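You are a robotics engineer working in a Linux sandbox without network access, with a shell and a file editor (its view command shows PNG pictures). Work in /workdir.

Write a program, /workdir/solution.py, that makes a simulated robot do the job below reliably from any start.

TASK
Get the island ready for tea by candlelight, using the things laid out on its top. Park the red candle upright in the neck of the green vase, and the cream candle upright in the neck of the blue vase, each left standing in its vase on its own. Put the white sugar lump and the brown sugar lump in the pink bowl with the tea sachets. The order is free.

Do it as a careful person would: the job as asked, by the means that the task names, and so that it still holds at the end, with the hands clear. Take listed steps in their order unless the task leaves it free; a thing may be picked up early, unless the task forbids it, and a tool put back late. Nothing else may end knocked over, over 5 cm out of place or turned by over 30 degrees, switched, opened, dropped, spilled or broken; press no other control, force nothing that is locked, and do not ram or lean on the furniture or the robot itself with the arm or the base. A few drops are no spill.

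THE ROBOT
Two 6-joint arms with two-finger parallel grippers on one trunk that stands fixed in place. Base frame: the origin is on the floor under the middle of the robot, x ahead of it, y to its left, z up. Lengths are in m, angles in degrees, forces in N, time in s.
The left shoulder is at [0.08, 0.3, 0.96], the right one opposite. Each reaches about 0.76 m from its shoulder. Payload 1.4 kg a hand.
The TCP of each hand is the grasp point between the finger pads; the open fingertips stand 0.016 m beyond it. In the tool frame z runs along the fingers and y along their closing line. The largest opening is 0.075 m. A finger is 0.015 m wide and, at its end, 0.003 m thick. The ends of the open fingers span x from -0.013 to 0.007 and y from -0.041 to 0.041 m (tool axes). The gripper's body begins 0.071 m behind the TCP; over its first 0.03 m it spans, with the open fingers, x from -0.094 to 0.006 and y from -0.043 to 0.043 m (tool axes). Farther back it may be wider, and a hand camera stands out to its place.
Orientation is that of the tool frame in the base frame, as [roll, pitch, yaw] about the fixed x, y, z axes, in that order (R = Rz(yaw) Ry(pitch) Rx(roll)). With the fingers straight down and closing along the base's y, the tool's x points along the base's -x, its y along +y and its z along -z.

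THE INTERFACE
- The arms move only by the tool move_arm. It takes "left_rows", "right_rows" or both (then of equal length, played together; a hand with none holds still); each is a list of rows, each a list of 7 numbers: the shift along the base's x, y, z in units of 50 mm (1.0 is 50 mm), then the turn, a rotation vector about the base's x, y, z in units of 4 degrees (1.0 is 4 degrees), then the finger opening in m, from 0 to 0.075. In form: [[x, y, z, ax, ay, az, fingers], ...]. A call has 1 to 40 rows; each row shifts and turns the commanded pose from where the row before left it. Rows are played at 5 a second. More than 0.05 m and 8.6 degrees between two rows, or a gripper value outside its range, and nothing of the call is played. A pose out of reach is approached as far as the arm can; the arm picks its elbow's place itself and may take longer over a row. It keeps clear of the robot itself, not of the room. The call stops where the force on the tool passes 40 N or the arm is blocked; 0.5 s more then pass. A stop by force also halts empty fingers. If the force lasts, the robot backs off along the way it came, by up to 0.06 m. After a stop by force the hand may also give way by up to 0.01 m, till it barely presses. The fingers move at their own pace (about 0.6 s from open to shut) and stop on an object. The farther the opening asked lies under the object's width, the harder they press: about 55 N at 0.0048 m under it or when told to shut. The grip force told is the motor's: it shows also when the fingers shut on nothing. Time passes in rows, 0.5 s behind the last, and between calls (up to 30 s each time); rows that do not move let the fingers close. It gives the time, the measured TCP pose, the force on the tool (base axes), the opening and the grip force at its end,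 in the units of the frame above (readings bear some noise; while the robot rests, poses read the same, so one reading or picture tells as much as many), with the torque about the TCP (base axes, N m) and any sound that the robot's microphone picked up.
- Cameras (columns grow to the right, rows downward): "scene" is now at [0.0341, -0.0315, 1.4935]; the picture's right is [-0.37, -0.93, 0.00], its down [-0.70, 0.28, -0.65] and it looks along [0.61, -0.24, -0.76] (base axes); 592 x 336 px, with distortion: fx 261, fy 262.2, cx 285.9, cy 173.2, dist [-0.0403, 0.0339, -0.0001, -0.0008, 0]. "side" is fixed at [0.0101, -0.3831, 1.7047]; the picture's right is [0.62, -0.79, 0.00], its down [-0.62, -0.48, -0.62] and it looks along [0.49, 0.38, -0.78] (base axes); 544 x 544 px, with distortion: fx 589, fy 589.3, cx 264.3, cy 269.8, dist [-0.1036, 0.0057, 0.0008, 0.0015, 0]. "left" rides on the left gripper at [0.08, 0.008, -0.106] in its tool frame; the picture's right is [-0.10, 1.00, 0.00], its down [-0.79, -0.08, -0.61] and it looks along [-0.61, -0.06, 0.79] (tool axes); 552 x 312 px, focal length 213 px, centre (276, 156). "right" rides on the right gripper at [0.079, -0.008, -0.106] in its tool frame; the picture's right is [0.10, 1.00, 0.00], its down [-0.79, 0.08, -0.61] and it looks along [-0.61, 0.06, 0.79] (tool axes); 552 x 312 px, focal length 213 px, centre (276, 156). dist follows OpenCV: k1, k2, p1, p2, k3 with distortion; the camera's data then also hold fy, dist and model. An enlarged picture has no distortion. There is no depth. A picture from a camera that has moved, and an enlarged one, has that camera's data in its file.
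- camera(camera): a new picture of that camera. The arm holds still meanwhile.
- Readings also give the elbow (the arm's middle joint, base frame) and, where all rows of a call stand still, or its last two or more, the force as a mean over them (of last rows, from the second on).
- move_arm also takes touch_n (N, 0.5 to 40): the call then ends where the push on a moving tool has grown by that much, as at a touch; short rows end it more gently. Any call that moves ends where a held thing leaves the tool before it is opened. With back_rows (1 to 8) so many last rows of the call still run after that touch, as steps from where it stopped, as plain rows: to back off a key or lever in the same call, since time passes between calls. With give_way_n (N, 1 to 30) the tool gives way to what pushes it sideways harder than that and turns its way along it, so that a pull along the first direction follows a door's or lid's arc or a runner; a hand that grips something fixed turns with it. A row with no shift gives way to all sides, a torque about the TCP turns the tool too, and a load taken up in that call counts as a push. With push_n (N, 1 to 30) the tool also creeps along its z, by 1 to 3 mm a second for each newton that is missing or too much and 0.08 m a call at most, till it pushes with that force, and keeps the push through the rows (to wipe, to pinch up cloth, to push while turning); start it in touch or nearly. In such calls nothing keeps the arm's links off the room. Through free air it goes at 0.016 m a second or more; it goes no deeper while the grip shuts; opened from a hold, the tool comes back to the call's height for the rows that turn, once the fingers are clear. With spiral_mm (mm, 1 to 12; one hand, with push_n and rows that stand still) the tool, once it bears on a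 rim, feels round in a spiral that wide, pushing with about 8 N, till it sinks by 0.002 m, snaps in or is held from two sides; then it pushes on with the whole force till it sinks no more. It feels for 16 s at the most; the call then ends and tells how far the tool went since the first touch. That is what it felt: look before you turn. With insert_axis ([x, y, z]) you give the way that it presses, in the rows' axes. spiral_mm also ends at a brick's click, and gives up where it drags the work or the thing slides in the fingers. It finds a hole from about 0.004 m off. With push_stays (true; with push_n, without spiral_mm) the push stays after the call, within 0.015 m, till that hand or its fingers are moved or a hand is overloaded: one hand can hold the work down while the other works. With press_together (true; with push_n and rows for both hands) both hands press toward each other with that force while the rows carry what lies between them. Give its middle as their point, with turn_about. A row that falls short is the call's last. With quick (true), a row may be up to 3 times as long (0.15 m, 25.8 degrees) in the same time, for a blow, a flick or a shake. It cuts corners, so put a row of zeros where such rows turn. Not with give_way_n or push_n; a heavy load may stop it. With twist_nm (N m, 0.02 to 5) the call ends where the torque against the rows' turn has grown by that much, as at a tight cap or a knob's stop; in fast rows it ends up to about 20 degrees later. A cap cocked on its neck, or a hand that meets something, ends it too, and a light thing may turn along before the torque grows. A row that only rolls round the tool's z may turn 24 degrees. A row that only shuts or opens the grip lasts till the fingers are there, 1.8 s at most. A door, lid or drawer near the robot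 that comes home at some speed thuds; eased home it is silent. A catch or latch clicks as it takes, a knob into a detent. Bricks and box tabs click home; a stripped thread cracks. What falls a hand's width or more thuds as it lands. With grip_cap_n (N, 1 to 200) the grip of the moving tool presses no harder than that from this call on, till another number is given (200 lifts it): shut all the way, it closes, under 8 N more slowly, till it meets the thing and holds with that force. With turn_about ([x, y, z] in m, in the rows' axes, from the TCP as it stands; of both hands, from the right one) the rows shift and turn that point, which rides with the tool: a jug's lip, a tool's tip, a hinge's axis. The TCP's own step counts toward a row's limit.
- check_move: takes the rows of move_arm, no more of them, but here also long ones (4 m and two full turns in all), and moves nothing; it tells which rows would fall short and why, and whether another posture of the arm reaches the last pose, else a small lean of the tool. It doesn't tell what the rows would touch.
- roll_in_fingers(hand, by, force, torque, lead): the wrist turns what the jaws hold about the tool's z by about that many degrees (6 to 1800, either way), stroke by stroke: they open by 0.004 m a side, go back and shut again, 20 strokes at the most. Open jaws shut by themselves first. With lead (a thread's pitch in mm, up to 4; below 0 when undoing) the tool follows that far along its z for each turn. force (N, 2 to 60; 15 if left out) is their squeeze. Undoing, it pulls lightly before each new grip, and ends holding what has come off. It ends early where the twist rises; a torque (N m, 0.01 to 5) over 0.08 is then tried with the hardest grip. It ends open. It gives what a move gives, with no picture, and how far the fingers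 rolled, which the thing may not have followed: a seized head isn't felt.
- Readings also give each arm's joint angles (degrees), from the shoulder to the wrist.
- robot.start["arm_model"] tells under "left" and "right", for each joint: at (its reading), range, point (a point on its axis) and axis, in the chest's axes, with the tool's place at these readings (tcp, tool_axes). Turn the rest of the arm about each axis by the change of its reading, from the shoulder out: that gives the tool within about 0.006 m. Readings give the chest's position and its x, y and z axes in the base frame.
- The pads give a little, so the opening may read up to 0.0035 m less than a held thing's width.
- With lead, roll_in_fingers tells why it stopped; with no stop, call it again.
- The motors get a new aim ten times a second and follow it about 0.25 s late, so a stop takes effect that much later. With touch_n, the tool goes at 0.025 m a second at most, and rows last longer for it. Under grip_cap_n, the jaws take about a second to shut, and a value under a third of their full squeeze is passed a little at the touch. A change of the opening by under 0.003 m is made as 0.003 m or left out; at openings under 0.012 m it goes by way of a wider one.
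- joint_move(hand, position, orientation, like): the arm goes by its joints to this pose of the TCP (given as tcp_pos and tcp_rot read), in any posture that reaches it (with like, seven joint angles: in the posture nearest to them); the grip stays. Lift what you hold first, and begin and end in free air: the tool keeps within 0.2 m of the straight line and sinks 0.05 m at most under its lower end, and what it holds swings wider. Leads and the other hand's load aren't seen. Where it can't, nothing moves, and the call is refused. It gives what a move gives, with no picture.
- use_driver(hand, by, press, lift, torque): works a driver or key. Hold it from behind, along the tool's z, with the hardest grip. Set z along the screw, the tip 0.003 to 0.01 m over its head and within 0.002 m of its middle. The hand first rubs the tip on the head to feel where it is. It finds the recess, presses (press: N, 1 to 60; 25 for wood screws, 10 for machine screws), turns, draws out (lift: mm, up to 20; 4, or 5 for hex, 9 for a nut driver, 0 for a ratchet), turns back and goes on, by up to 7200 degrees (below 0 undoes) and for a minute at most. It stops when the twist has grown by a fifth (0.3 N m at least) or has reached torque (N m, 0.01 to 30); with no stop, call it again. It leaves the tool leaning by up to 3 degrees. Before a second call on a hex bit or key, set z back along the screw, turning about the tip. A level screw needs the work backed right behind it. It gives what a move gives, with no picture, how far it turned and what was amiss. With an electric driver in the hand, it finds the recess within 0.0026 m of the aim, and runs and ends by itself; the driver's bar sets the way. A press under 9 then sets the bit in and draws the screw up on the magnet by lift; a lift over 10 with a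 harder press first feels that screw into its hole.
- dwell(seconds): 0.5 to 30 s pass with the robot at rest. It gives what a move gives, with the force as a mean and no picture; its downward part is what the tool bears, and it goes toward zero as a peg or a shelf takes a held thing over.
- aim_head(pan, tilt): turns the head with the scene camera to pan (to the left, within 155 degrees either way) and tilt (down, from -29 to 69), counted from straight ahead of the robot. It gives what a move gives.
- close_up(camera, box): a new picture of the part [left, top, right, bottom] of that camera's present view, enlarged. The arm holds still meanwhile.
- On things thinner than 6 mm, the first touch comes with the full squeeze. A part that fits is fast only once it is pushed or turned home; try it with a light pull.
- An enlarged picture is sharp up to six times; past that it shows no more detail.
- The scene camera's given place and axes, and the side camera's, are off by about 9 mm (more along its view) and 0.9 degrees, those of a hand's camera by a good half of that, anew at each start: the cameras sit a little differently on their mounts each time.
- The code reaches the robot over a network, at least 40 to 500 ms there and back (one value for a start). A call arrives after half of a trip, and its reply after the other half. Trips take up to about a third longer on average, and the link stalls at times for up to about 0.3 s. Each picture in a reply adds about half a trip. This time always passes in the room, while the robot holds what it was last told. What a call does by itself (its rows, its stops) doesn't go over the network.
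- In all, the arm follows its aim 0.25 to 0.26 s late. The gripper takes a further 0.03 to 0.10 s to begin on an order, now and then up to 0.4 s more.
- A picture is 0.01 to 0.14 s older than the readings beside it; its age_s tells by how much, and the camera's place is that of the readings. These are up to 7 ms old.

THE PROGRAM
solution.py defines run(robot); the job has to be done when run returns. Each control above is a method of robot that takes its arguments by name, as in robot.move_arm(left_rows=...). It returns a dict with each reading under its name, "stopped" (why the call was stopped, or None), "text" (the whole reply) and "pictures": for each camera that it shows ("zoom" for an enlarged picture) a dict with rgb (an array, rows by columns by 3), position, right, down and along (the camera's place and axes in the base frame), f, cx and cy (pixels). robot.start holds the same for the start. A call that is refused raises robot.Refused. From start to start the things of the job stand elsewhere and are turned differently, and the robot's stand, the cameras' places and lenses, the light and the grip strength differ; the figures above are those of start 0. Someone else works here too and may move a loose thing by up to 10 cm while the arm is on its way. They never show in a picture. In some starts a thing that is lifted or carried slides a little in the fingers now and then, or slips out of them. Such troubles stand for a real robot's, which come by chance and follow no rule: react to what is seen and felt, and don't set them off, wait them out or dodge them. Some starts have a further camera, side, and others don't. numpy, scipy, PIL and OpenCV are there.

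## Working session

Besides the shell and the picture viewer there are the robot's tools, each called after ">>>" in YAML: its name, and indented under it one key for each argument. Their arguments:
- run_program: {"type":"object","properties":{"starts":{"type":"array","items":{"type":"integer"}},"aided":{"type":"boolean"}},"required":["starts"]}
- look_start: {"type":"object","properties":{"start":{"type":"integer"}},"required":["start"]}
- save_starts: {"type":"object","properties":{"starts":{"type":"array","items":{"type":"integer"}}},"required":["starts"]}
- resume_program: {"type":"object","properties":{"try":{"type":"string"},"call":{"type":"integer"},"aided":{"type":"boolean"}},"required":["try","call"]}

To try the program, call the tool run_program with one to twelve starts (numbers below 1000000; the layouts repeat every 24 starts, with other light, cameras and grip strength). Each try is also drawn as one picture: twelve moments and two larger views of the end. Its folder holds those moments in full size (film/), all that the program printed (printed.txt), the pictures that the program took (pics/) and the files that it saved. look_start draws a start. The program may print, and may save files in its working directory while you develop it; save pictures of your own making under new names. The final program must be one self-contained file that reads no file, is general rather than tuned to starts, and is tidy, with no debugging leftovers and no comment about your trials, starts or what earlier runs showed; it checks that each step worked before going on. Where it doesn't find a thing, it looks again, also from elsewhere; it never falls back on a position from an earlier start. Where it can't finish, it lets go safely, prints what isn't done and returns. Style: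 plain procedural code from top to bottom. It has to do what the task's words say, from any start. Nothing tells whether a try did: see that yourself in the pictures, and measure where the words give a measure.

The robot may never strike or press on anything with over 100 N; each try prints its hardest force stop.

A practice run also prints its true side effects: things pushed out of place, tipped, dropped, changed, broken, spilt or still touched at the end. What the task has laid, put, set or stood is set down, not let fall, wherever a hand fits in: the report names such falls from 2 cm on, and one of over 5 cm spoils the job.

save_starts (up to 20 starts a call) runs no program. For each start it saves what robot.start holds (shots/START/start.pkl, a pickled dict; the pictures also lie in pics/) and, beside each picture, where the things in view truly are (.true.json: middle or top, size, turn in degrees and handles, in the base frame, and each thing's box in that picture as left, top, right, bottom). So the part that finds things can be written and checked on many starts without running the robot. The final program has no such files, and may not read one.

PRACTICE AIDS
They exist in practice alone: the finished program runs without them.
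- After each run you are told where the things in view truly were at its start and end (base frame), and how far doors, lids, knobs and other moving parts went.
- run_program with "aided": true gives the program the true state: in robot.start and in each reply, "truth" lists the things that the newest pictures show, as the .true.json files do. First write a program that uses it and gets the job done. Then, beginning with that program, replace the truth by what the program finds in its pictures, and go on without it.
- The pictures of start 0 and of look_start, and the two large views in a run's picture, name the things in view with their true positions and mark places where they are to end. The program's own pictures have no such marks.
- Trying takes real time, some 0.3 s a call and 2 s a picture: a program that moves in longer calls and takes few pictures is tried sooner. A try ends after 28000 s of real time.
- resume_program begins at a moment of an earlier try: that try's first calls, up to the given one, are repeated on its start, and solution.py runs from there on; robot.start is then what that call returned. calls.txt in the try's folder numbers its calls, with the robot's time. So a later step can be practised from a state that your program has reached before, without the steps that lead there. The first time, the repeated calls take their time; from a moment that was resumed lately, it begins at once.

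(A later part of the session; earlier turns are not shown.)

```bash
cd /workdir && sed -n 420,800p main.py
```

```text
    values = cv2.remap(image, flat[..., 0], flat[..., 1], cv2.INTER_LINEAR, borderMode=cv2.BORDER_REPLICATE)
    return values.reshape(pixels.shape[:-1] + image.shape[2:])


def wide_view(w, camera):
    return w.head if camera == "scene" else view_of(camera, w.robot.start["pictures"][camera])


def take_picture(w, camera, points=None, margin=8):
    """A picture of all that the camera sees, or enlarged to the given points and a margin in pixels."""
    wide = wide_view(w, camera)
    low, high = np.zeros(2), wide.size
    if points is not None:
        pixels = np.clip(project(w, wide, points), 0, wide.size)
        half = wide.size * np.clip(((np.ptp(pixels, axis=0) / 2 + margin) / wide.size).max(), 1 / 12, 1 / 2)
        middle = np.clip((pixels.min(0) + pixels.max(0)) / 2, half, wide.size - half)
        low, high = middle - half, middle + half
    box = [int(round(v)) for v in (*low, *high)]
    picture = w.robot.close_up(camera=camera, box=box)["pictures"]["zoom"]
    view = view_of(camera, picture)
    if camera != "scene":
        R = view.axes @ LENS_AXES[camera].T
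        set_joint_reading(w, camera, solve(camera, view.at - R @ LENS[camera], R))
    tones = tones_of(picture["rgb"])
    view.tones = (tones - wood_tones(w, view, tones)).astype(np.float32)
    return view


def wood_tones(w, view, tones):
    """The table top's tones in this camera, which stand in for a white balance."""
    pixels = np.stack(np.meshgrid(np.arange(0, view.size[0], 4), np.arange(0, view.size[1], 4)), -1).reshape(-1, 2)
    spots, found = unproject(w, view, pixels, TABLE), tones[pixels[:, 1], pixels[:, 0]]
    last = w.wood.get(view.camera, USUAL_WOOD)
    change = found - last
    woody = (abs(change[:, :2]) < 0.11).all(1) & (abs(change[:, 2]) < 0.7) & (abs(change[:, 0] + change[:, 1]) < 0.12)
    woody &= np.linalg.norm(spots - work_middle(w), axis=1) < 0.22 if w.room is None else room_at(w, spots) > 0.02
    if woody.mean() > 0.02:
        w.wood[view.camera] = np.median(found[woody], 0)
    return w.wood.get(view.camera, USUAL_WOOD)


def aim_head(w, pan, tilt):
    take_readings(w, w.robot.aim_head(pan=float(pan), tilt=float(tilt)))
    w.head = view_of("scene", w.robot.camera(camera="scene")["pictures"]["scene"])


MAP_ORIGIN, MAP_STEP, MAP_CELLS = np.array([0.1, -1.0]), 0.005, (200, 400)


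def silhouettes(w, view):
    """The pixels that the known things take up."""
    mask = np.zeros(view.size[::-1], np.uint8)
    for name in w.turned:
        p, R = thing_pose(w, name)
        for piece in shape_of(w, name):
            pixels = project(w, view, p + piece @ R.T)
            if abs(pixels).max() < 3000:
                cv2.fillConvexPoly(mask, cv2.convexHull(pixels.round().astype(np.int32)), 1)
    return cv2.dilate(mask, np.ones((5, 5), np.uint8)) > 0


def map_table(w):
    """Map how far each spot of the wooden top lies from its edge, the hob, the tray and anything unknown."""
    view = take_picture(w, "scene")
    cells = np.stack(np.meshgrid(*map(np.arange, MAP_CELLS), indexing="ij"), -1)
    pixels = project(w, view, np.concatenate([MAP_ORIGIN + MAP_STEP * cells, np.full(MAP_CELLS + (1,), TABLE)], -1))
    wood = likeness(sample(view.tones, pixels), "wood") * in_view(view, pixels)
    wood = (cv2.GaussianBlur(wood.astype(np.float32), (0, 0), 1.5) > 0.5).astype(np.uint8)
    shaded = sample(silhouettes(w, view).astype(np.uint8), pixels)
    disc = cv2.getStructuringElement(cv2.MORPH_ELLIPSE, (11, 11))
    bare = cv2.morphologyEx(cv2.morphologyEx(wood | shaded, cv2.MORPH_CLOSE, disc), cv2.MORPH_OPEN, disc)
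    _, labels, stats, _ = cv2.connectedComponentsWithStats(bare)
    bare = (labels == 1 + stats[1:, cv2.CC_STAT_AREA].argmax()).astype(np.uint8)
    bare &= cv2.fillConvexPoly(np.zeros_like(bare), cv2.convexHull(cv2.findNonZero(bare & wood)), 1)
    w.room = cv2.distanceTransform(np.pad(bare, 1), cv2.DIST_L2, 5)[1:-1, 1:-1] * MAP_STEP


def room_at(w, P):
    cell = np.clip(np.round((P[..., :2] - MAP_ORIGIN) / MAP_STEP), 0, np.array(MAP_CELLS) - 1).astype(int)
    return w.room[cell[..., 0], cell[..., 1]]


# ---------------------------------------------------------------- fitting outlines to pictures

def outline(w, view, name, x):
    """Points along the part of a thing's outline that is in the picture: where they are on the thing,
    their pixels and their outward normals; and the share of the outline that they stand for."""
    (p, R), (eye, axes), pieces = thing_pose(w, name, x), camera_pose(w, view, x), shape_of(w, name)
    flats = [project(w, view, p + piece @ R.T, x).astype(np.float32) for piece in pieces]
    hulls = [cv2.convexHull(flat, returnPoints=False)[:, 0] for flat in flats]
    parts, shown = [], []
    for k, (piece, flat, first) in enumerate(zip(pieces, flats, hulls)):
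        second, depth = np.roll(first, -1), (p + piece @ R.T - eye) @ axes[:, 2]
        lengths = np.linalg.norm(flat[second] - flat[first], axis=1) + 1e-6
        passed = np.r_[0, np.cumsum(lengths)]
        steps = np.linspace(0, passed[-1], int(np.clip(passed[-1] / 3, 40, 3000)), endpoint=False)
        edge = np.searchsorted(passed, steps, "right") - 1
        i, j, share = first[edge], second[edge], (steps - passed[edge]) / lengths[edge]
        pixels = flat[i] + (flat[j] - flat[i]) * share[:, None]
        normals = (flat[j] - flat[i])[:, ::-1] * [1, -1] / lengths[edge, None]
        normals *= np.sign(((pixels - flat[first].mean(0)) * normals).sum(1))[:, None]
        shown.append((np.minimum(depth[i], depth[j]) > 0.02) & in_view(view, pixels))
        keep = np.flatnonzero(shown[-1])[::1 + shown[-1].sum() // 220]
        for m in range(len(pieces)):
            if m != k:
                keep = [n for n in keep if cv2.pointPolygonTest(flats[m][hulls[m]], pixels[n].tolist(), True) < -1]
        share = share * depth[i] / np.maximum(share * depth[i] + (1 - share) * depth[j], 1e-6)
        parts.append([a[keep] for a in (piece[i] + (piece[j] - piece[i]) * share[:, None], pixels, normals)])
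    return *(np.concatenate(a) for a in zip(*parts)), np.concatenate(shown).mean()


def hidden(w, eye, P, things, arms):
    """Which of the points P are hidden from an eye by the named things or by the arms, given as {hand: joints}."""
    distance = np.linalg.norm(eye - P, axis=-1, keepdims=True)
    toward = (eye - P) / distance
    ray = P[..., None, :] + toward[..., None, :] * np.minimum(np.arange(0.008, 0.45, 0.011), distance)[..., None]
    covered = np.zeros(toward.shape[:-1], bool)
    for name in things:
        covered |= (gap_to(w, name, ray) < 0.001).any(-1)
    for hand, q in arms.items():
        centres, radii = arm_balls(hand, q, w.width[hand])
        arm = chain(hand, q)
        centres, radii = np.vstack([centres, np.linspace(arm.root, arm.elbow, 5)]), np.r_[radii, [0.055] * 5]
        offset = centres - P[..., None, :]
        along = np.clip((offset * toward[..., None, :]).sum(-1), 0, distance)
        covered |= (np.linalg.norm(offset - along[..., None] * toward[..., None, :], axis=-1) < 1.1 * radii + 0.003).any(-1)
    return covered


def visible_outline(w, view, name, x):
    """The part of the outline that nothing known is in front of, and its share of the whole."""
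    local, pixels, normals, share = outline(w, view, name, x)
    keep = np.ones(len(local), bool)
    if kind(name) == "fingers":
        keep &= local[:, 2] > -0.011
    elif keep.any():
        p, R = thing_pose(w, name, x)
        others = [other for other in w.turned if other != name and (kind(name), kind(other)) != ("bowl", "lump")]
        arms = {hand: joints(w, hand, x) for hand in HANDS if hand != view.camera}
        keep &= (likeness(sample(view.tones, pixels[:, None])[:, 0], "black") < 0.8) | (view.camera == "scene")
        keep[keep] = ~hidden(w, camera_pose(w, view, x)[0], p + local[keep] @ R.T, others, arms)
    return local[keep], pixels[keep], normals[keep], share * keep.sum() / max(len(keep), 1)


def blends_in(w, name):
    """The cream candle stands out from the table by its colour, but from the room's walls only by its edges."""
    return colour_of(name) == "cream" and w.holder[name] is not None


def edginess(view, pixels, normals, gap):
    step = sample(view.tones, pixels + gap * normals) - sample(view.tones, pixels - gap * normals)
    return ramp(np.linalg.norm(step * [1, 1, 0.35], axis=-1), 0.03, 0.09)


def best_shift(w, view, name, pixels, normals, reach):
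    """The shift of an outline at which its inside looks most like the thing and its outside least, and how much so."""
    like = likeness(view.tones, colour_of(name))
    best, step = np.zeros(2), max(1.0, reach / 16)
    for span, step in ((reach, step), (step, step / 3)):
        axis, gap = np.arange(-span, span + step / 2, step), max(2.5, step)
        shifts = best + np.stack(np.meshgrid(axis, axis), -1).reshape(-1, 2)
        moved = shifts[:, None] + pixels
        contrast = sample(like, moved - gap * normals) - sample(like, moved + gap * normals)
        if blends_in(w, name):
            contrast = (contrast + edginess(view, moved, normals, gap)) / 2
        scores = (contrast * in_view(view, moved)).mean(-1)
        best = shifts[np.argmax(scores - 0.03 * (np.linalg.norm(shifts, axis=1) / reach) ** 2)]
    return best, scores.max()


def find_edges(w, view, name, pixels, normals, reach):
    """Seek the thing's edge along each normal: its offset, and its sharpness, which is 0 where there is none."""
    offsets = np.arange(-reach - 4, reach + 4.1, 0.5)
    track = pixels[:, None] + offsets[:, None] * normals[:, None]
    tones = sample(view.tones, track)
    total = np.cumsum(likeness(tones, colour_of(name)), 1)
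    drop = np.clip((2 * total[:, 8:-8] - total[:, :-16] - total[:, 16:]) / 8, 0.45 * blends_in(w, name), 1)
    slope = np.linalg.norm((tones[:, 9:-7] - tones[:, 7:-9]) * [1, 1, 0.35], axis=-1)
    own_finger = (likeness(tones[:, 16:], "black") > 0.6) & (kind(name) != "fingers")
    strength = drop ** 2 * slope * in_view(view, track[:, 8:-8]) * ~own_finger
    rows, peak = np.arange(len(pixels)), strength.argmax(1)
    near = np.clip(peak[:, None] + np.arange(-2, 3), 0, strength.shape[1] - 1)
    weights = strength[rows[:, None], near] ** 2 + 1e-12
    found = (drop[rows, peak] > 0.25) & (strength[rows, peak] > 0.003) & (slope[rows, peak] > 0.02)
    return (offsets[8:-8][near] * weights).sum(1) / weights.sum(1), slope[rows, peak] * found


def agreement(w, view, name, pixels, normals):
    """The share of an outline that has the thing's colour inside and not outside; a glaze mirrors near its edge."""
    if not len(pixels):
        return 0.0
    scale = pixels_per_mm(w, view, name)
    depths = 1.5 + scale * np.array([0.3, 1, 3, 6] if kind(name) in ("vase", "bowl") else [0.3, 1])
    inner = sample(view.tones, pixels[:, None] - depths[:, None] * normals[:, None])
    outer = sample(view.tones, (pixels + (2 + 0.8 * scale) * normals)[:, None])[:, 0]
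    agrees = likeness(inner, colour_of(name)).max(1) - likeness(outer, colour_of(name)) > 0.3
    if blends_in(w, name):
        agrees |= edginess(view, pixels[:, None], normals[:, None], 1.5)[:, 0] > 0.5
    return agrees.sum() / max((agrees | (likeness(outer, "black") < 0.6) | (kind(name) == "fingers")).sum(), 12)


def pixel_slopes(w, view, name, local, x):
    """Pixels of points on a thing, and their derivatives by the state."""
    states = x + 1e-5 * np.vstack([np.zeros(len(x)), np.eye(len(x))])
    p, R = thing_pose(w, name, states)
    pixels = project(w, view, p[:, None] + local @ inverse(R), states)
    return pixels[0], np.moveaxis(pixels[1:] - pixels[0], 0, -1) / 1e-5


def pixels_per_mm(w, view, name):
    return 0.001 * view.f / np.linalg.norm(place_of(w, name) - camera_pose(w, view)[0])


def fuse(w, x, marks):
    """One step of an iterated Kalman update from marks: (derivatives, misfits, their covariance)."""
    information, pull = np.zeros_like(w.cov), np.zeros_like(x)
    for slopes, misfit, noise in marks:
        weighted = np.linalg.solve(noise, slopes).T
        information += weighted @ slopes
        pull += weighted @ (misfit + slopes @ (x - w.x))
    cov = np.linalg.solve(np.eye(len(x)) + w.cov @ information, w.cov)
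    return w.x + cov @ pull, (cov + cov.T) / 2


def match(w, view, names):
    """Fit the named things to a picture.  Gives the new state, its covariance and, for each thing
    that should be in sight, the share of its outline that was found."""
    x, cov, marks, sights, quality, reach = w.x, w.cov, [], [], {}, 4.0
    for name in names:
        local, pixels, normals, share = visible_outline(w, view, name, x)
        if len(local) < (12 if share > 0.15 else 100):
            continue
        quality[name] = 0.0
        sights.append(pixel_slopes(w, view, name, local, x)[1])
        slopes = sights[-1].mean(0)
        doubt = np.sqrt(np.linalg.eigvalsh(slopes @ cov @ slopes.T).max())
        shift, score = best_shift(w, view, name, pixels, normals, min(3 * doubt + 3, 120))
        if score > 0.15:
            marks.append((slopes, shift + slopes @ (x - w.x), np.eye(2) * (1.5 + 0.1 * doubt) ** 2))
            x, cov = fuse(w, w.x, marks)
    for slopes in sights:
        reach = max(reach, 2 * np.sqrt(((slopes @ cov) * slopes).sum((1, 2)).max()))
    for reach in np.round(2 * np.geomspace(min(reach, 20), 3, 5)) / 2:
        marks = []
        for name in quality:
            local, pixels, normals, _ = visible_outline(w, view, name, x)
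            if len(local) < 6:
                continue
            quality[name] = agreement(w, view, name, pixels, normals)
            offsets, sharpness = find_edges(w, view, name, pixels, normals, reach)
            found = sharpness > 0
            if found.sum() >= 6:
                normals, offsets = normals[found], offsets[found]
                slopes = np.einsum("ni,nij->nj", normals, pixel_slopes(w, view, name, local[found], x)[1])
                error = np.hypot(0.5, 0.25 * pixels_per_mm(w, view, name))
                own = 4 * (error ** 2 + (0.05 / sharpness[found]) ** 2) * (1 + (offsets / max(1.5 * error, reach / 2.5)) ** 2) ** 2
                marks.append((slopes, offsets, np.diag(own) + error ** 2 * (1 + 0.5 * normals @ normals.T)))
        x, cov = fuse(w, x, marks)
    return x, cov, quality


def observe(w, view, names, least=0.45):
    """Learn from the things that a picture shows as expected.  Gives those with their fit, and the missing ones."""
    names, missing = [name for name in names if name in w.turned or kind(name) == "fingers"], []
    while True:
        x, cov, quality = match(w, view, names)
        worst = min(quality, key=quality.get, default=None)
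        if worst is None or quality[worst] >= least:
            w.x, w.cov = x, cov
            return quality, missing
        names.remove(worst)
        if visible_outline(w, view, worst, w.x)[3] > 0.45:
            missing.append(worst)


# ---------------------------------------------------------------- keeping clear

def minimise(w, cost, low, high, count=300, rounds=8, first=()):
    """An evolutionary search for the numbers between low and high that cost least: gives them and their cost."""
    low, high = np.array(low, float), np.array(high, float)
    trials = np.vstack([*first, w.random.uniform(low, high, (4 * count, len(low)))])
    costs = cost(trials)
    for step in np.geomspace(0.1, 0.01, rounds):
        best = np.argsort(costs)[:count // 15]
        parents = trials[w.random.choice(best, count)]
        steps = step * w.random.choice([0.3, 1], (count, 1)) * (high - low) * w.random.normal(size=parents.shape)
        children = np.clip(parents + steps, low, high)
        trials, costs = np.vstack([trials[best], children]), np.r_[costs[best], cost(children)]
    return trials[costs.argmin()], costs.min()


def shortfall(have, need):
    """A cost that is 0 where there is all that is needed, and 1 where there is nothing."""
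    return (np.maximum(need - have, 0) / need) ** 2


def strain(w, hand, q):
    """The cost of being near a joint's limit or the end of the arm's reach."""
    read, bend = q - joint_error(w, hand), q[..., 2] - ELBOW_BEND
    spare_reach = (1 - np.cos(np.maximum(bend, 0)) + np.minimum(bend, 0)) * UPPER_ARM * FOREARM / (UPPER_ARM + FOREARM)
    return np.maximum(shortfall(np.minimum(read - LOWEST, HIGHEST - read).min(-1), 8 * DEG), shortfall(spare_reach, 0.01))


def things_gap(w, P, skip=()):
    """Distance from points to the robot's trunk and the things that stand about."""
    gap = np.hypot(P[..., 0], P[..., 1]) - 0.13
    for name in w.turned:
        if name not in skip and w.holder[name] is None:
            gap = np.minimum(gap, gap_to(w, name, P))
    return gap


def arm_gap(w, hand, P, q=None):
    """Distance from points to an arm, as it stands or at joint angles q."""
    arm = chain(hand, joints(w, hand) if q is None else q)
    palm = arm.p + arm.R @ [-0.04, 0, -0.075]
    bones = [(arm.root, arm.elbow, 0.08), (arm.elbow, arm.wrist, 0.07), (arm.wrist, arm.knuckle, 0.08),
             (arm.knuckle, palm, 0.07), (palm, arm.p, 0.05), (palm, arm.p + arm.R @ LENS[hand], 0.04)]
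    return np.min([segment_gap(P, a, b) - radius for a, b, radius in bones], 0)


def load_balls(name, p, R):
    balls = LOAD_BALLS[kind(name)]
    return p[..., None, :] + balls[:, :3] @ inverse(R), balls[:, 3]


def clearance(w, hand, q):
    """How far an arm at joint angles q, with what it holds, stays from the table, the things and the other arm.
    While a vase or the bowl is unaccounted for, it could stand anywhere on the table."""
    centres, radii = arm_balls(hand, q, w.width[hand])
    load = load_of(w, hand)
    if load:
        arm = chain(hand, q)
        more = load_balls(load, *compose((arm.p, arm.R), own_pose(w, load)))
        centres, radii = np.concatenate([centres, more[0]], -2), np.r_[radii, more[1]]
    gap = np.minimum(things_gap(w, centres), np.minimum(centres[..., 2] - TABLE, arm_gap(w, OTHER[hand], centres)))
    if any(name not in w.turned for name in GOALS.values()):
        gap = np.minimum(gap, column_gap(0.4 - centres[..., 0], centres[..., 2] - TABLE - VASE_RIM))
    return (gap - radii).min(-1)


def route(w, hand, goal, margin):
    """A smooth path of joint angles that keeps a margin where its ends allow, and a load low over the table."""
    start, load = joints(w, hand), load_of(w, hand)
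    ends, strained = clearance(w, hand, np.array([start, goal])), strain(w, hand, np.array([start, goal])).max()
    span = min(1.0, 0.25 + abs(goal - start).max())

    def paths(bends, count):
        t = (1 - np.cos(np.linspace(0, np.pi, count)[:, None])) / 2
        return start + t * (goal - start) + np.sin(np.pi * t * [1, 2, 3]) / [1, 2, 4] @ bends.reshape(-1, 3, 6)

    def lack(q):
        steps = np.linalg.norm(np.diff(q, axis=1, prepend=q[:, :1]) * [0.5, 0.45, 0.4, 0.25, 0.2, 0.1], axis=-1)
        gone = np.cumsum(steps, 1)
        need = np.minimum(margin, np.minimum(ends[0] + 0.2 * gone, ends[1] + 0.2 * (gone[:, -1:] - gone)))
        return (need - clearance(w, hand, q)) / np.maximum(need, 0.01), steps

    def cost(bends):
        q = paths(bends, 30)
        short, steps = lack(q)
        short = np.maximum(short, 0) ** 2 + np.maximum(strain(w, hand, q) - strained, 0)
        toll = 0.3 + 10 * short
        if load:
            arm = chain(hand, q)
            at = arm.p + arm.R @ own_pose(w, load)[0]
            toll += 2.5 * (at[..., 2] - TABLE) + 0.7 * shortfall(room_at(w, at), 0.07)
        return 3 * short.max(1) + (toll * steps).sum(1) + 2 * steps.max(1)

    best = np.zeros(18)
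    if not load and lack(paths(best, 60))[0].max() < 0.05:
        return paths(best, 60)[0]
    for count, width in ((90, 0.4), (150, 0.8), (300, 0.8)):
        best = minimise(w, cost, [-width * span] * 18, [width * span] * 18, count, 10, [best])[0]
        q = paths(best, 90)
        if lack(q)[0].max() < 0.45 and strain(w, hand, q).max() < max(1, strained + 0.1):
            return q[0]
    raise Setback(f"the {hand} arm finds no free way")


# ---------------------------------------------------------------- moving
```

```bash
cd /workdir && sed -n 800,1160p main.py
```

```text
def play(w, hand, aims):
    """Lead the arm's aim through some joint readings, let it come to rest, and check that all went well."""
    aims = np.vstack([w.aim[hand], aims, aims[-1], aims[-1]])
    arm = chain(hand, aims)
    turns = Rotation.from_matrix(arm.R[1:] @ inverse(arm.R[:-1])).as_rotvec()
    rows = np.c_[np.diff(arm.p, axis=0) / 0.05, turns / (4 * DEG), np.full(len(turns), w.grip[hand])]
    for part in np.array_split(np.arange(len(rows)), (len(rows) + 39) // 40):
        reply = w.robot.move_arm(**{hand + "_rows": rows[part].tolist()})
        take_readings(w, reply)
        w.aim[hand] = w.read[hand] if reply["stopped"] else aims[part[-1] + 1]
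        load = load_of(w, hand)
        if load and w.width[hand] < 0.006:
            lose(w, load)
            raise Setback(f"the {load} has slipped out of the fingers")
        if reply["stopped"]:
            raise Setback(f"the {hand} arm was {reply['stopped']}")


def follow(w, hand, path, pace, lead=0.0):
    """Move along a path of true joint angles that begins where the arm is, starting and ending gently.
    The soft joints trail their aim, which is to end with the given lead on them."""
    leads = np.linspace(w.aim[hand] - w.read[hand], lead + np.zeros(6), len(path))
    path = path - joint_error(w, hand) + leads
    path[1:] = np.clip(path[1:], LOWEST - 2 * DEG, HIGHEST + 2 * DEG)
    arm = chain(hand, path)
    turned = Rotation.from_matrix(arm.R[1:] @ inverse(arm.R[:-1])).magnitude()
    effort = np.max([np.linalg.norm(np.diff(arm.p, axis=0), axis=1) / 0.035, turned / (7 * DEG),
                     abs(np.diff(path, axis=0)).max(1) / (6 * DEG)], 0)
    effort = np.r_[0, np.cumsum(effort + 1e-9)]
    t = np.linspace(0, 1, int(1.5 * effort[-1] / pace) + 2)[1:]
    play(w, hand, np.stack([np.interp(t * t * (3 - 2 * t) * effort[-1], effort, joint) for joint in path.T], -1))


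def travel(w, hand, goal, margin=0.04):
    w.trail = []
    if abs(goal - joints(w, hand)).max() > 1.5 * DEG:
        follow(w, hand, route(w, hand, goal, margin), 0.6 if load_of(w, hand) else 1.0)


def park(w, hand):
    if abs(PARKED[hand] - joints(w, hand)).max() > 10 * DEG and not load_of(w, hand):
        travel(w, hand, PARKED[hand])


def glide(w, hand, p, R):
    """Move the tool slowly along a straight line to a true pose."""
    (now_p, now_R), t = tool_pose(w, hand), np.linspace(0, 1, 12)[:, None]
    path = solve(hand, now_p + t * (p - now_p), spin(t * Rotation.from_matrix(R @ now_R.T).as_rotvec()) @ now_R)
    if strain(w, hand, path[-1]) > 2.5:
        raise Setback(f"the {hand} arm cannot reach that far")
    pace = 0.2 if np.linalg.norm(p - now_p) < 0.04 else 0.35
    follow(w, hand, path, pace, np.clip(w.aim[hand] - w.read[hand], -2.5 * DEG, 2.5 * DEG))


def set_fingers(w, hand, width):
    w.grip[hand] = width
    play(w, hand, np.tile(w.aim[hand], (3, 1)))


def viewpoint(w, hand, spot, distance, wish, aim=(0, -0.35, 1)):
    """Joint angles at which a hand's camera has a free view of a spot; wish(q, eye) is a further cost."""
    def cost(q):
        arm = chain(hand, q)
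        eye = arm.p + arm.R @ LENS[hand]
        sight = apply(inverse(arm.R @ LENS_AXES[hand]), spot - eye)
        way = spot + np.linspace(0.2, 1, 12)[:, None] * (eye - spot)[:, None]
        blocked = shortfall(np.minimum(things_gap(w, way), arm_gap(w, OTHER[hand], way) + 0.02).min(1), 0.015)
        return (10 * (1 - unit(sight) @ unit(np.array(aim))) + 0.5 * np.log(np.linalg.norm(sight, axis=1) / distance) ** 2
                + 8 * shortfall(clearance(w, hand, q), 0.07) + strain(w, hand, q) + 0.1 * blocked + wish(q, eye))

    q = minimise(w, cost, LOWEST, HIGHEST, rounds=12)[0]
    if clearance(w, hand, q) < 0.04:
        raise Setback(f"the {hand} hand finds no place to look from")
    return q


# ---------------------------------------------------------------- finding things

MIDDLE = {"vase": 0.07, "bowl": 0.06, "candle": 0.01, "lump": 0.007}
SILHOUETTE = {"vase": 0.0095, "bowl": 0.015, "candle": 0.0033, "lump": 0.00035}
BOWL_GRID = np.stack(np.meshgrid(*[np.linspace(-0.11, 0.11, 221)] * 2, [SACHET_TOP], indexing="ij"), -1)[:, :, 0]
LOOKALIKE_TURNS = {"vase": [0], "bowl": [0], "candle": [0, np.pi], "lump": [0, 30 * DEG, 60 * DEG]}


def candidates(w, view, name):
    """Blobs that have a thing's colour and about its size, the likeliest first: their pixel, place and yaw."""
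    mask = (likeness(view.tones, colour_of(name)) > 0.5) & ~silhouettes(w, view)
    _, labels, stats, middles = cv2.connectedComponentsWithStats(mask.astype(np.uint8))
    height, (eye, axes) = TABLE + MIDDLE[kind(name)], camera_pose(w, view)
    spots = unproject(w, view, middles, height)
    areas = stats[:, cv2.CC_STAT_AREA] * ((spots - eye) @ axes[:, 2]) ** 3 / np.linalg.norm(spots - eye, axis=1) / view.f ** 2
    misfits = abs(np.log(areas / SILHOUETTE[kind(name)]))
    likely = (misfits < 1.2) & (spots[:, 0] > 0.25) & (np.hypot(spots[:, 0], spots[:, 1]) < 1.15)
    if kind(name) in THICKNESS:
        likely &= (room_at(w, spots) > 0) & (things_gap(w, spots) > -0.002)
    blobs = []
    misfits += 4 * np.linalg.norm(spots - w.last_seen.get(name, work_middle(w)), axis=1)
    for k in sorted(np.flatnonzero(likely[1:]) + 1, key=lambda k: misfits[k]):
        patch = unproject(w, view, np.argwhere(labels == k)[:, ::-1], height)[:, :2]
        longest = np.linalg.svd(patch - patch.mean(0), full_matrices=False)[2][0]
        blobs.append((middles[k], spots[k], np.arctan2(longest[1], longest[0])))
    return blobs


def find_in(w, view, name):
    """Take a close look at each candidate in a picture, till the thing's outline fits one of them."""
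    for pixel, spot, yaw in candidates(w, view, name)[:4]:
        believe_on_table(w, name, spot, yaw, 0.2, 20 * DEG if kind(name) == "lump" else 5 * DEG)
        slopes = pixel_slopes(w, view, name, np.zeros((1, 3)), w.x)[1][0]
        doubt = (4 if kind(name) == "lump" else 15) * pixels_per_mm(w, view, name)
        w.x, w.cov = fuse(w, w.x, [(slopes, np.zeros(2), doubt ** 2 * np.eye(2))])
        close, fits = take_picture(w, view.camera, points_of(w, name), 12), []
        for extra in LOOKALIKE_TURNS[kind(name)]:
            w.turned[name] = turn(2, yaw + extra)
            x, cov, quality = match(w, close, [name])
            fits.append((quality.get(name, 0), x, cov, w.turned[name]))
        best = max(fits, key=lambda fit: fit[0])
        if best[0] > 0.68:
            w.x, w.cov, w.turned[name] = best[1:]
            return True
        forget(w, name)
    return False


def square(middle, half):
    return np.array([(middle[0] + dx, middle[1] + dy, TABLE + dz)
                     for dx in (-half, half) for dy in (-half, half) for dz in (0, 0.05)])


def search_pictures(w, name):
    """Pictures in which a lost thing may show: from the head first, then from the hands."""
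    if name in w.last_seen:
        yield take_picture(w, "scene", square(w.last_seen[name], 0.13))
    for hand in HANDS:
        park(w, hand)
    yield take_picture(w, "scene")
    middle = w.last_seen.get(name, work_middle(w))
    tiles = [np.array([x, y, TABLE]) for x in (0.44, 0.68) for y in np.arange(-0.6, 0.61, 0.24)]
    tiles.sort(key=lambda tile: np.linalg.norm(tile - middle))
    for tile in tiles:
        if w.room is None or room_at(w, square(tile, 0.08)).max() > 0:
            yield take_picture(w, "scene", square(tile, 0.13))
    for tile in tiles[:5]:
        hand = "left" if tile[1] > 0 else "right"
        if not load_of(w, hand):
            travel(w, hand, viewpoint(w, hand, tile, 0.35, lambda q, eye: 0.5 * np.linalg.norm((eye - tile)[:, :2], axis=1)))
            yield look(w, hand)
            park(w, hand)


def along_sight(P, eye, height):
    return P + (P - eye) * (height - P[..., 2:]) / (P - eye)[..., 2:]


def bowl_contents(w, camera):
    """The tones seen through the bowl's mouth, laid out on the grid over the sachets, and the camera's place."""
    view, middle = look(w, camera, points_of(w, "pink bowl")), place_of(w, "pink bowl")
    eye, arms = camera_pose(w, view)[0], {hand: joints(w, hand) for hand in HANDS if hand != camera}
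    mouth = along_sight(middle + BOWL_GRID, eye, TABLE + BOWL_RIM)
    pixels = project(w, view, mouth)
    free = (np.linalg.norm((mouth - middle)[..., :2], axis=-1) < BOWL_RADIUS - 0.003) & in_view(view, pixels)
    free[free] = ~hidden(w, eye, mouth[free], [], arms)
    return np.where(free[..., None], sample(view.tones, pixels), np.nan), eye


def patch_in_bowl(w, name, camera, allowed, width):
    """Take a patch of a lump's colour in the allowed part of the bowl, at least so many millimetres wide, for that lump."""
    tones, eye = bowl_contents(w, camera)
    mask = ((likeness(tones, colour_of(name)) > 0.5) & allowed).astype(np.uint8)
    _, labels, stats, _ = cv2.connectedComponentsWithStats(cv2.morphologyEx(mask, cv2.MORPH_OPEN, np.ones((width, width))))
    areas = stats[1:, cv2.CC_STAT_AREA]
    if areas.max(initial=0) >= 30:
        spot = place_of(w, "pink bowl") + BOWL_GRID[labels == 1 + areas.argmax()].mean(0)
        believe(w, name, along_sight(spot, eye, spot[2] + RESTING["lump"]), np.eye(3), [0.005] * 3 + [0] * 3)
    return name in w.turned


def find_in_bowl(w, name):
    """Whether a lump has appeared in the bowl.  Behind the near wall, only a hand's camera can see it."""
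    was_there = ~(likeness(w.bowl_before, colour_of(name)) < 0.3)
    if patch_in_bowl(w, name, "scene", cv2.dilate(was_there.astype(np.uint8), np.ones((5, 5))) == 0, 3):
        return True
    middle = place_of(w, "pink bowl") + SACHET_TOP * UP
    hand = min(HANDS, key=lambda hand: np.linalg.norm(middle - shoulder(hand)) + 10 * bool(load_of(w, hand)))
    travel(w, hand, viewpoint(w, hand, middle, 0.28, lambda q, eye: 3 * (1 - unit(eye - middle)[:, 2])), 0.06)
    return patch_in_bowl(w, name, hand, np.linalg.norm(BOWL_GRID[..., :2], axis=-1) < 0.068, 6)


def find_in_vase(w, name):
    """Whether a candle stands upright on the floor of its vase."""
    neck = place_of(w, GOALS[name]) + NECK * UP
    for lean in [np.zeros(3), *(7 * DEG * heading(np.arange(4) * np.pi / 2))]:
        R = spin(lean) @ turn(1, -np.pi / 2)
        believe(w, name, neck + 0.007 * np.cross(lean, UP) / (7 * DEG) + (VASE_FLOOR - CANDLE_FOOT - NECK) * UP, R,
                [0.004, 0.004, 0.003, 3 * DEG, 3 * DEG, 0])
        view = take_picture(w, "scene", np.vstack([points_of(w, name), points_of(w, GOALS[name])]), 12)
        if name in observe(w, view, [GOALS[name], name], 0.55)[0]:
            p, R = thing_pose(w, name)
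            if R[2, 0] > np.cos(15 * DEG) and np.linalg.norm(p - neck) < 0.018:
                return True
    forget(w, name)
    return False


def find_at_goal(w, name):
    if GOALS.get(name) in w.turned and (find_in_bowl if kind(name) == "lump" else find_in_vase)(w, name):
        w.placed.add(name)
    return name in w.placed


def find(w, name):
    """Seek a thing all over the table, and at its goal if it has been near there."""
    w.sought.add(name)
    goal = GOALS.get(name)
    if name in w.last_seen and goal in w.turned and np.linalg.norm((w.last_seen[name] - place_of(w, goal))[:2]) < 0.15:
        for hand in HANDS:
            park(w, hand)
        if find_at_goal(w, name):
            return
    if any(find_in(w, view, name) for view in search_pictures(w, name)) and name == "pink bowl" and w.bowl_before is None:
        w.bowl_before = bowl_contents(w, "scene")[0]


def look(w, camera, points=None):
    """Take a picture and learn from all that it shows.  The view tells what was seen and what was missed."""
    view = take_picture(w, camera, points)
    names = [name for name in THINGS if kind(name) != "lump" or not (w.holder.get(name) or name in w.placed)]
    view.seen, view.missed = observe(w, view, names)
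    return view


def survey(w):
    """Take the hands away, turn the head to the things, map the table and find them all."""
    for hand in HANDS:
        p, R = tool_pose(w, hand)
        glide(w, hand, p + max(0, TABLE + 0.11 - p[2]) * UP, R)
        park(w, hand)
    aim_head(w, 0, 45)
    for name in THINGS[:2]:
        find(w, name)
    middle = work_middle(w)
    aim_head(w, np.arctan2(middle[1], middle[0]) / DEG, 45)
    for name in THINGS[:3]:
        if name not in w.turned:
            find(w, name)
    map_table(w)
    for name in THINGS[3:]:
        find(w, name)
    w.sought.clear()


def calibrate(w, hand):
    """Fit a hand's camera to its fingertips, then the arm's joints to views of the things from several postures."""
    spots = np.array([(x, y, TABLE) for x in np.arange(0.35, 0.7, 0.02) for y in np.arange(-0.6, 0.6, 0.02)])
    free = np.minimum(np.minimum(room_at(w, spots), things_gap(w, spots)), 0.1)
    spot = spots[np.argmax(free - 0.1 * np.linalg.norm(spots - shoulder(hand), axis=1))]
    travel(w, hand, viewpoint(w, hand, spot, 0.24, lambda q, eye: 0.1 * q[:, 5] ** 2, aim=(0, -0.08, 1)), 0.06)
    for width in (0.035, 0.055):
        set_fingers(w, hand, width)
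        observe(w, take_picture(w, hand, points_of(w, hand + " fingers"), 20), [hand + " fingers"])
    set_fingers(w, hand, OPEN)
    for wrist in ((0, 0), (25, 65), (-25, 0), (0, -65)):
        def wish(q, eye):
            return 0.4 * ((q[:, 4:] - np.array(wrist) * DEG * SIDE[hand]) ** 2).sum(1)
        travel(w, hand, viewpoint(w, hand, work_middle(w) + 0.03 * UP, 0.33, wish), 0.06)
        look(w, hand)
    park(w, hand)


def review(w):
    """Check with the head that the things are where they were, and give up those that are not.
    A candle that has been shifted along itself still fits most of its outline."""
    def amiss(name, view):
        lies = kind(name) == "candle" and name not in w.placed
        return name in view.missed or lies and view.seen.get(name, 1) < 0.75

    loose = [name for name in w.turned if w.holder[name] is None]
    view = look(w, "scene", np.vstack([points_of(w, name) for name in loose]) if loose else None)
    gone = [name for name in loose if amiss(name, view) and amiss(name, look(w, "scene", points_of(w, name)))]
    for name in gone:
        if name in w.turned:
            lose(w, name)
    if gone:
        raise Setback("the " + " and the ".join(gone) + " moved")


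# ---------------------------------------------------------------- planning
# A grip is the tool's pose in the frame of the thing that it holds.  Costs are 0 where there is room
# all round and about 1 at a touch or at a joint's limit.

AFFORDABLE = 0.6
SPREAD = {"lump": 0.038, "candle": 0.044}
RELEASE = 0.025
SWINGS = [(angle * DEG, 0) for angle in (-16, -8, 8, 16)]
SLIDES = [(0, shift) for shift in (-0.075, -0.05, -0.025, 0.025, 0.05, 0.075)]
MOST_PICKS, MOST_DELIVERIES = 8, 4
NEAR_WICK = 0.068
HOVER = VASE_RIM + 0.025


def off_square(angle):
    return (angle + np.pi / 4) % (np.pi / 2) - np.pi / 4


def grips_of(name, sides, tilts, rolls, shifts):
    """Grips on a thing that lies on the table: from its sides, tilted, rolled and shifted along its x axis."""
    side, tilt, roll, shift = (a.ravel() for a in np.meshgrid(sides, tilts, rolls, shifts, indexing="ij"))
    R = turn(2, side * DEG) @ turn(0, roll * DEG) @ turn(1, (180 - tilt) * DEG)
    p = shift[:, None] * heading(0) - R @ PADS
    corners = np.array([(x, y * SPREAD[kind(name)] / 2, 0.016) for x in (-0.005, 0.006) for y in (-1, 1)])
    p[:, 2] = 0.002 - RESTING[kind(name)] - (R[:, 2] @ corners.T).min(1)
    cost = 0.1 * (tilt / 45) ** 2 + 0.15 * (roll / 8) ** 2 + off_square(side * DEG) ** 2
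    return SimpleNamespace(pose=(p, R), side=side, tilt=tilt, shift=shift, cost=cost)


def any_grips(name):
    if kind(name) == "lump":
        return grips_of(name, np.arange(0, 360, 15), np.arange(-30, 53, 4), [-8, 0, 8], [0])
    grips = grips_of(name, [0, 180], np.arange(-30, 51, 5), [-12, -6, 0, 6, 12], np.linspace(-NEAR_WICK, NEAR_WICK, 7))
    grips.cost += 3 * abs(grips.shift)
    return grips


def one_of(grips, k):
    return grips.pose[0][k], grips.pose[1][k]


def pose_cost(w, hand, pose, width, skip):
    q = solve(hand, *pose)
    cost = np.array(strain(w, hand, q))
    near, body = cost < 1, 2 * len(FINGER)
    centres, radii = arm_balls(hand, q[near], width)
    gap = things_gap(w, centres, skip)
    gap[:, body:] = np.minimum(gap[:, body:], centres[:, body:, 2] - TABLE)
    cost += 1.0 * ~near + 0.02 * (q[..., 4:] ** 2).sum(-1)
    cost[near] += shortfall(gap - radii, np.where(np.arange(len(radii)) < body, 0.013, 0.025)).max(-1)
    return cost


def above(pose, height):
    p, R = pose
    return p + height * unit(UP - R[..., 2]), R


def reach_cost(w, hand, name, tool):
    """The cost of coming down to a tool pose at which a thing is taken from the table or set on it."""
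    return np.max([pose_cost(w, hand, above(tool, height), SPREAD[kind(name)], [name]) for height in (0, 0.03, 0.06)], 0)


def candle_pose(w, vase, way, height):
    """A candle's pose with its foot at some height in a vase.  The way in is a bearing, a lean that
    is taken back on the way down, and the height at which it is let go."""
    bearing, lean, last = np.moveaxis(way, -1, 0)
    height = np.maximum(height, last)
    R = turn(2, bearing) @ turn(1, -np.pi / 2 - lean * ramp(height, 0.06, VASE_RIM))
    pivot = np.maximum(height, NECK)
    return place_of(w, vase) + pivot[..., None] * UP - (CANDLE_FOOT + pivot - height)[..., None] * R[..., 0], R


def leaving(pose):
```

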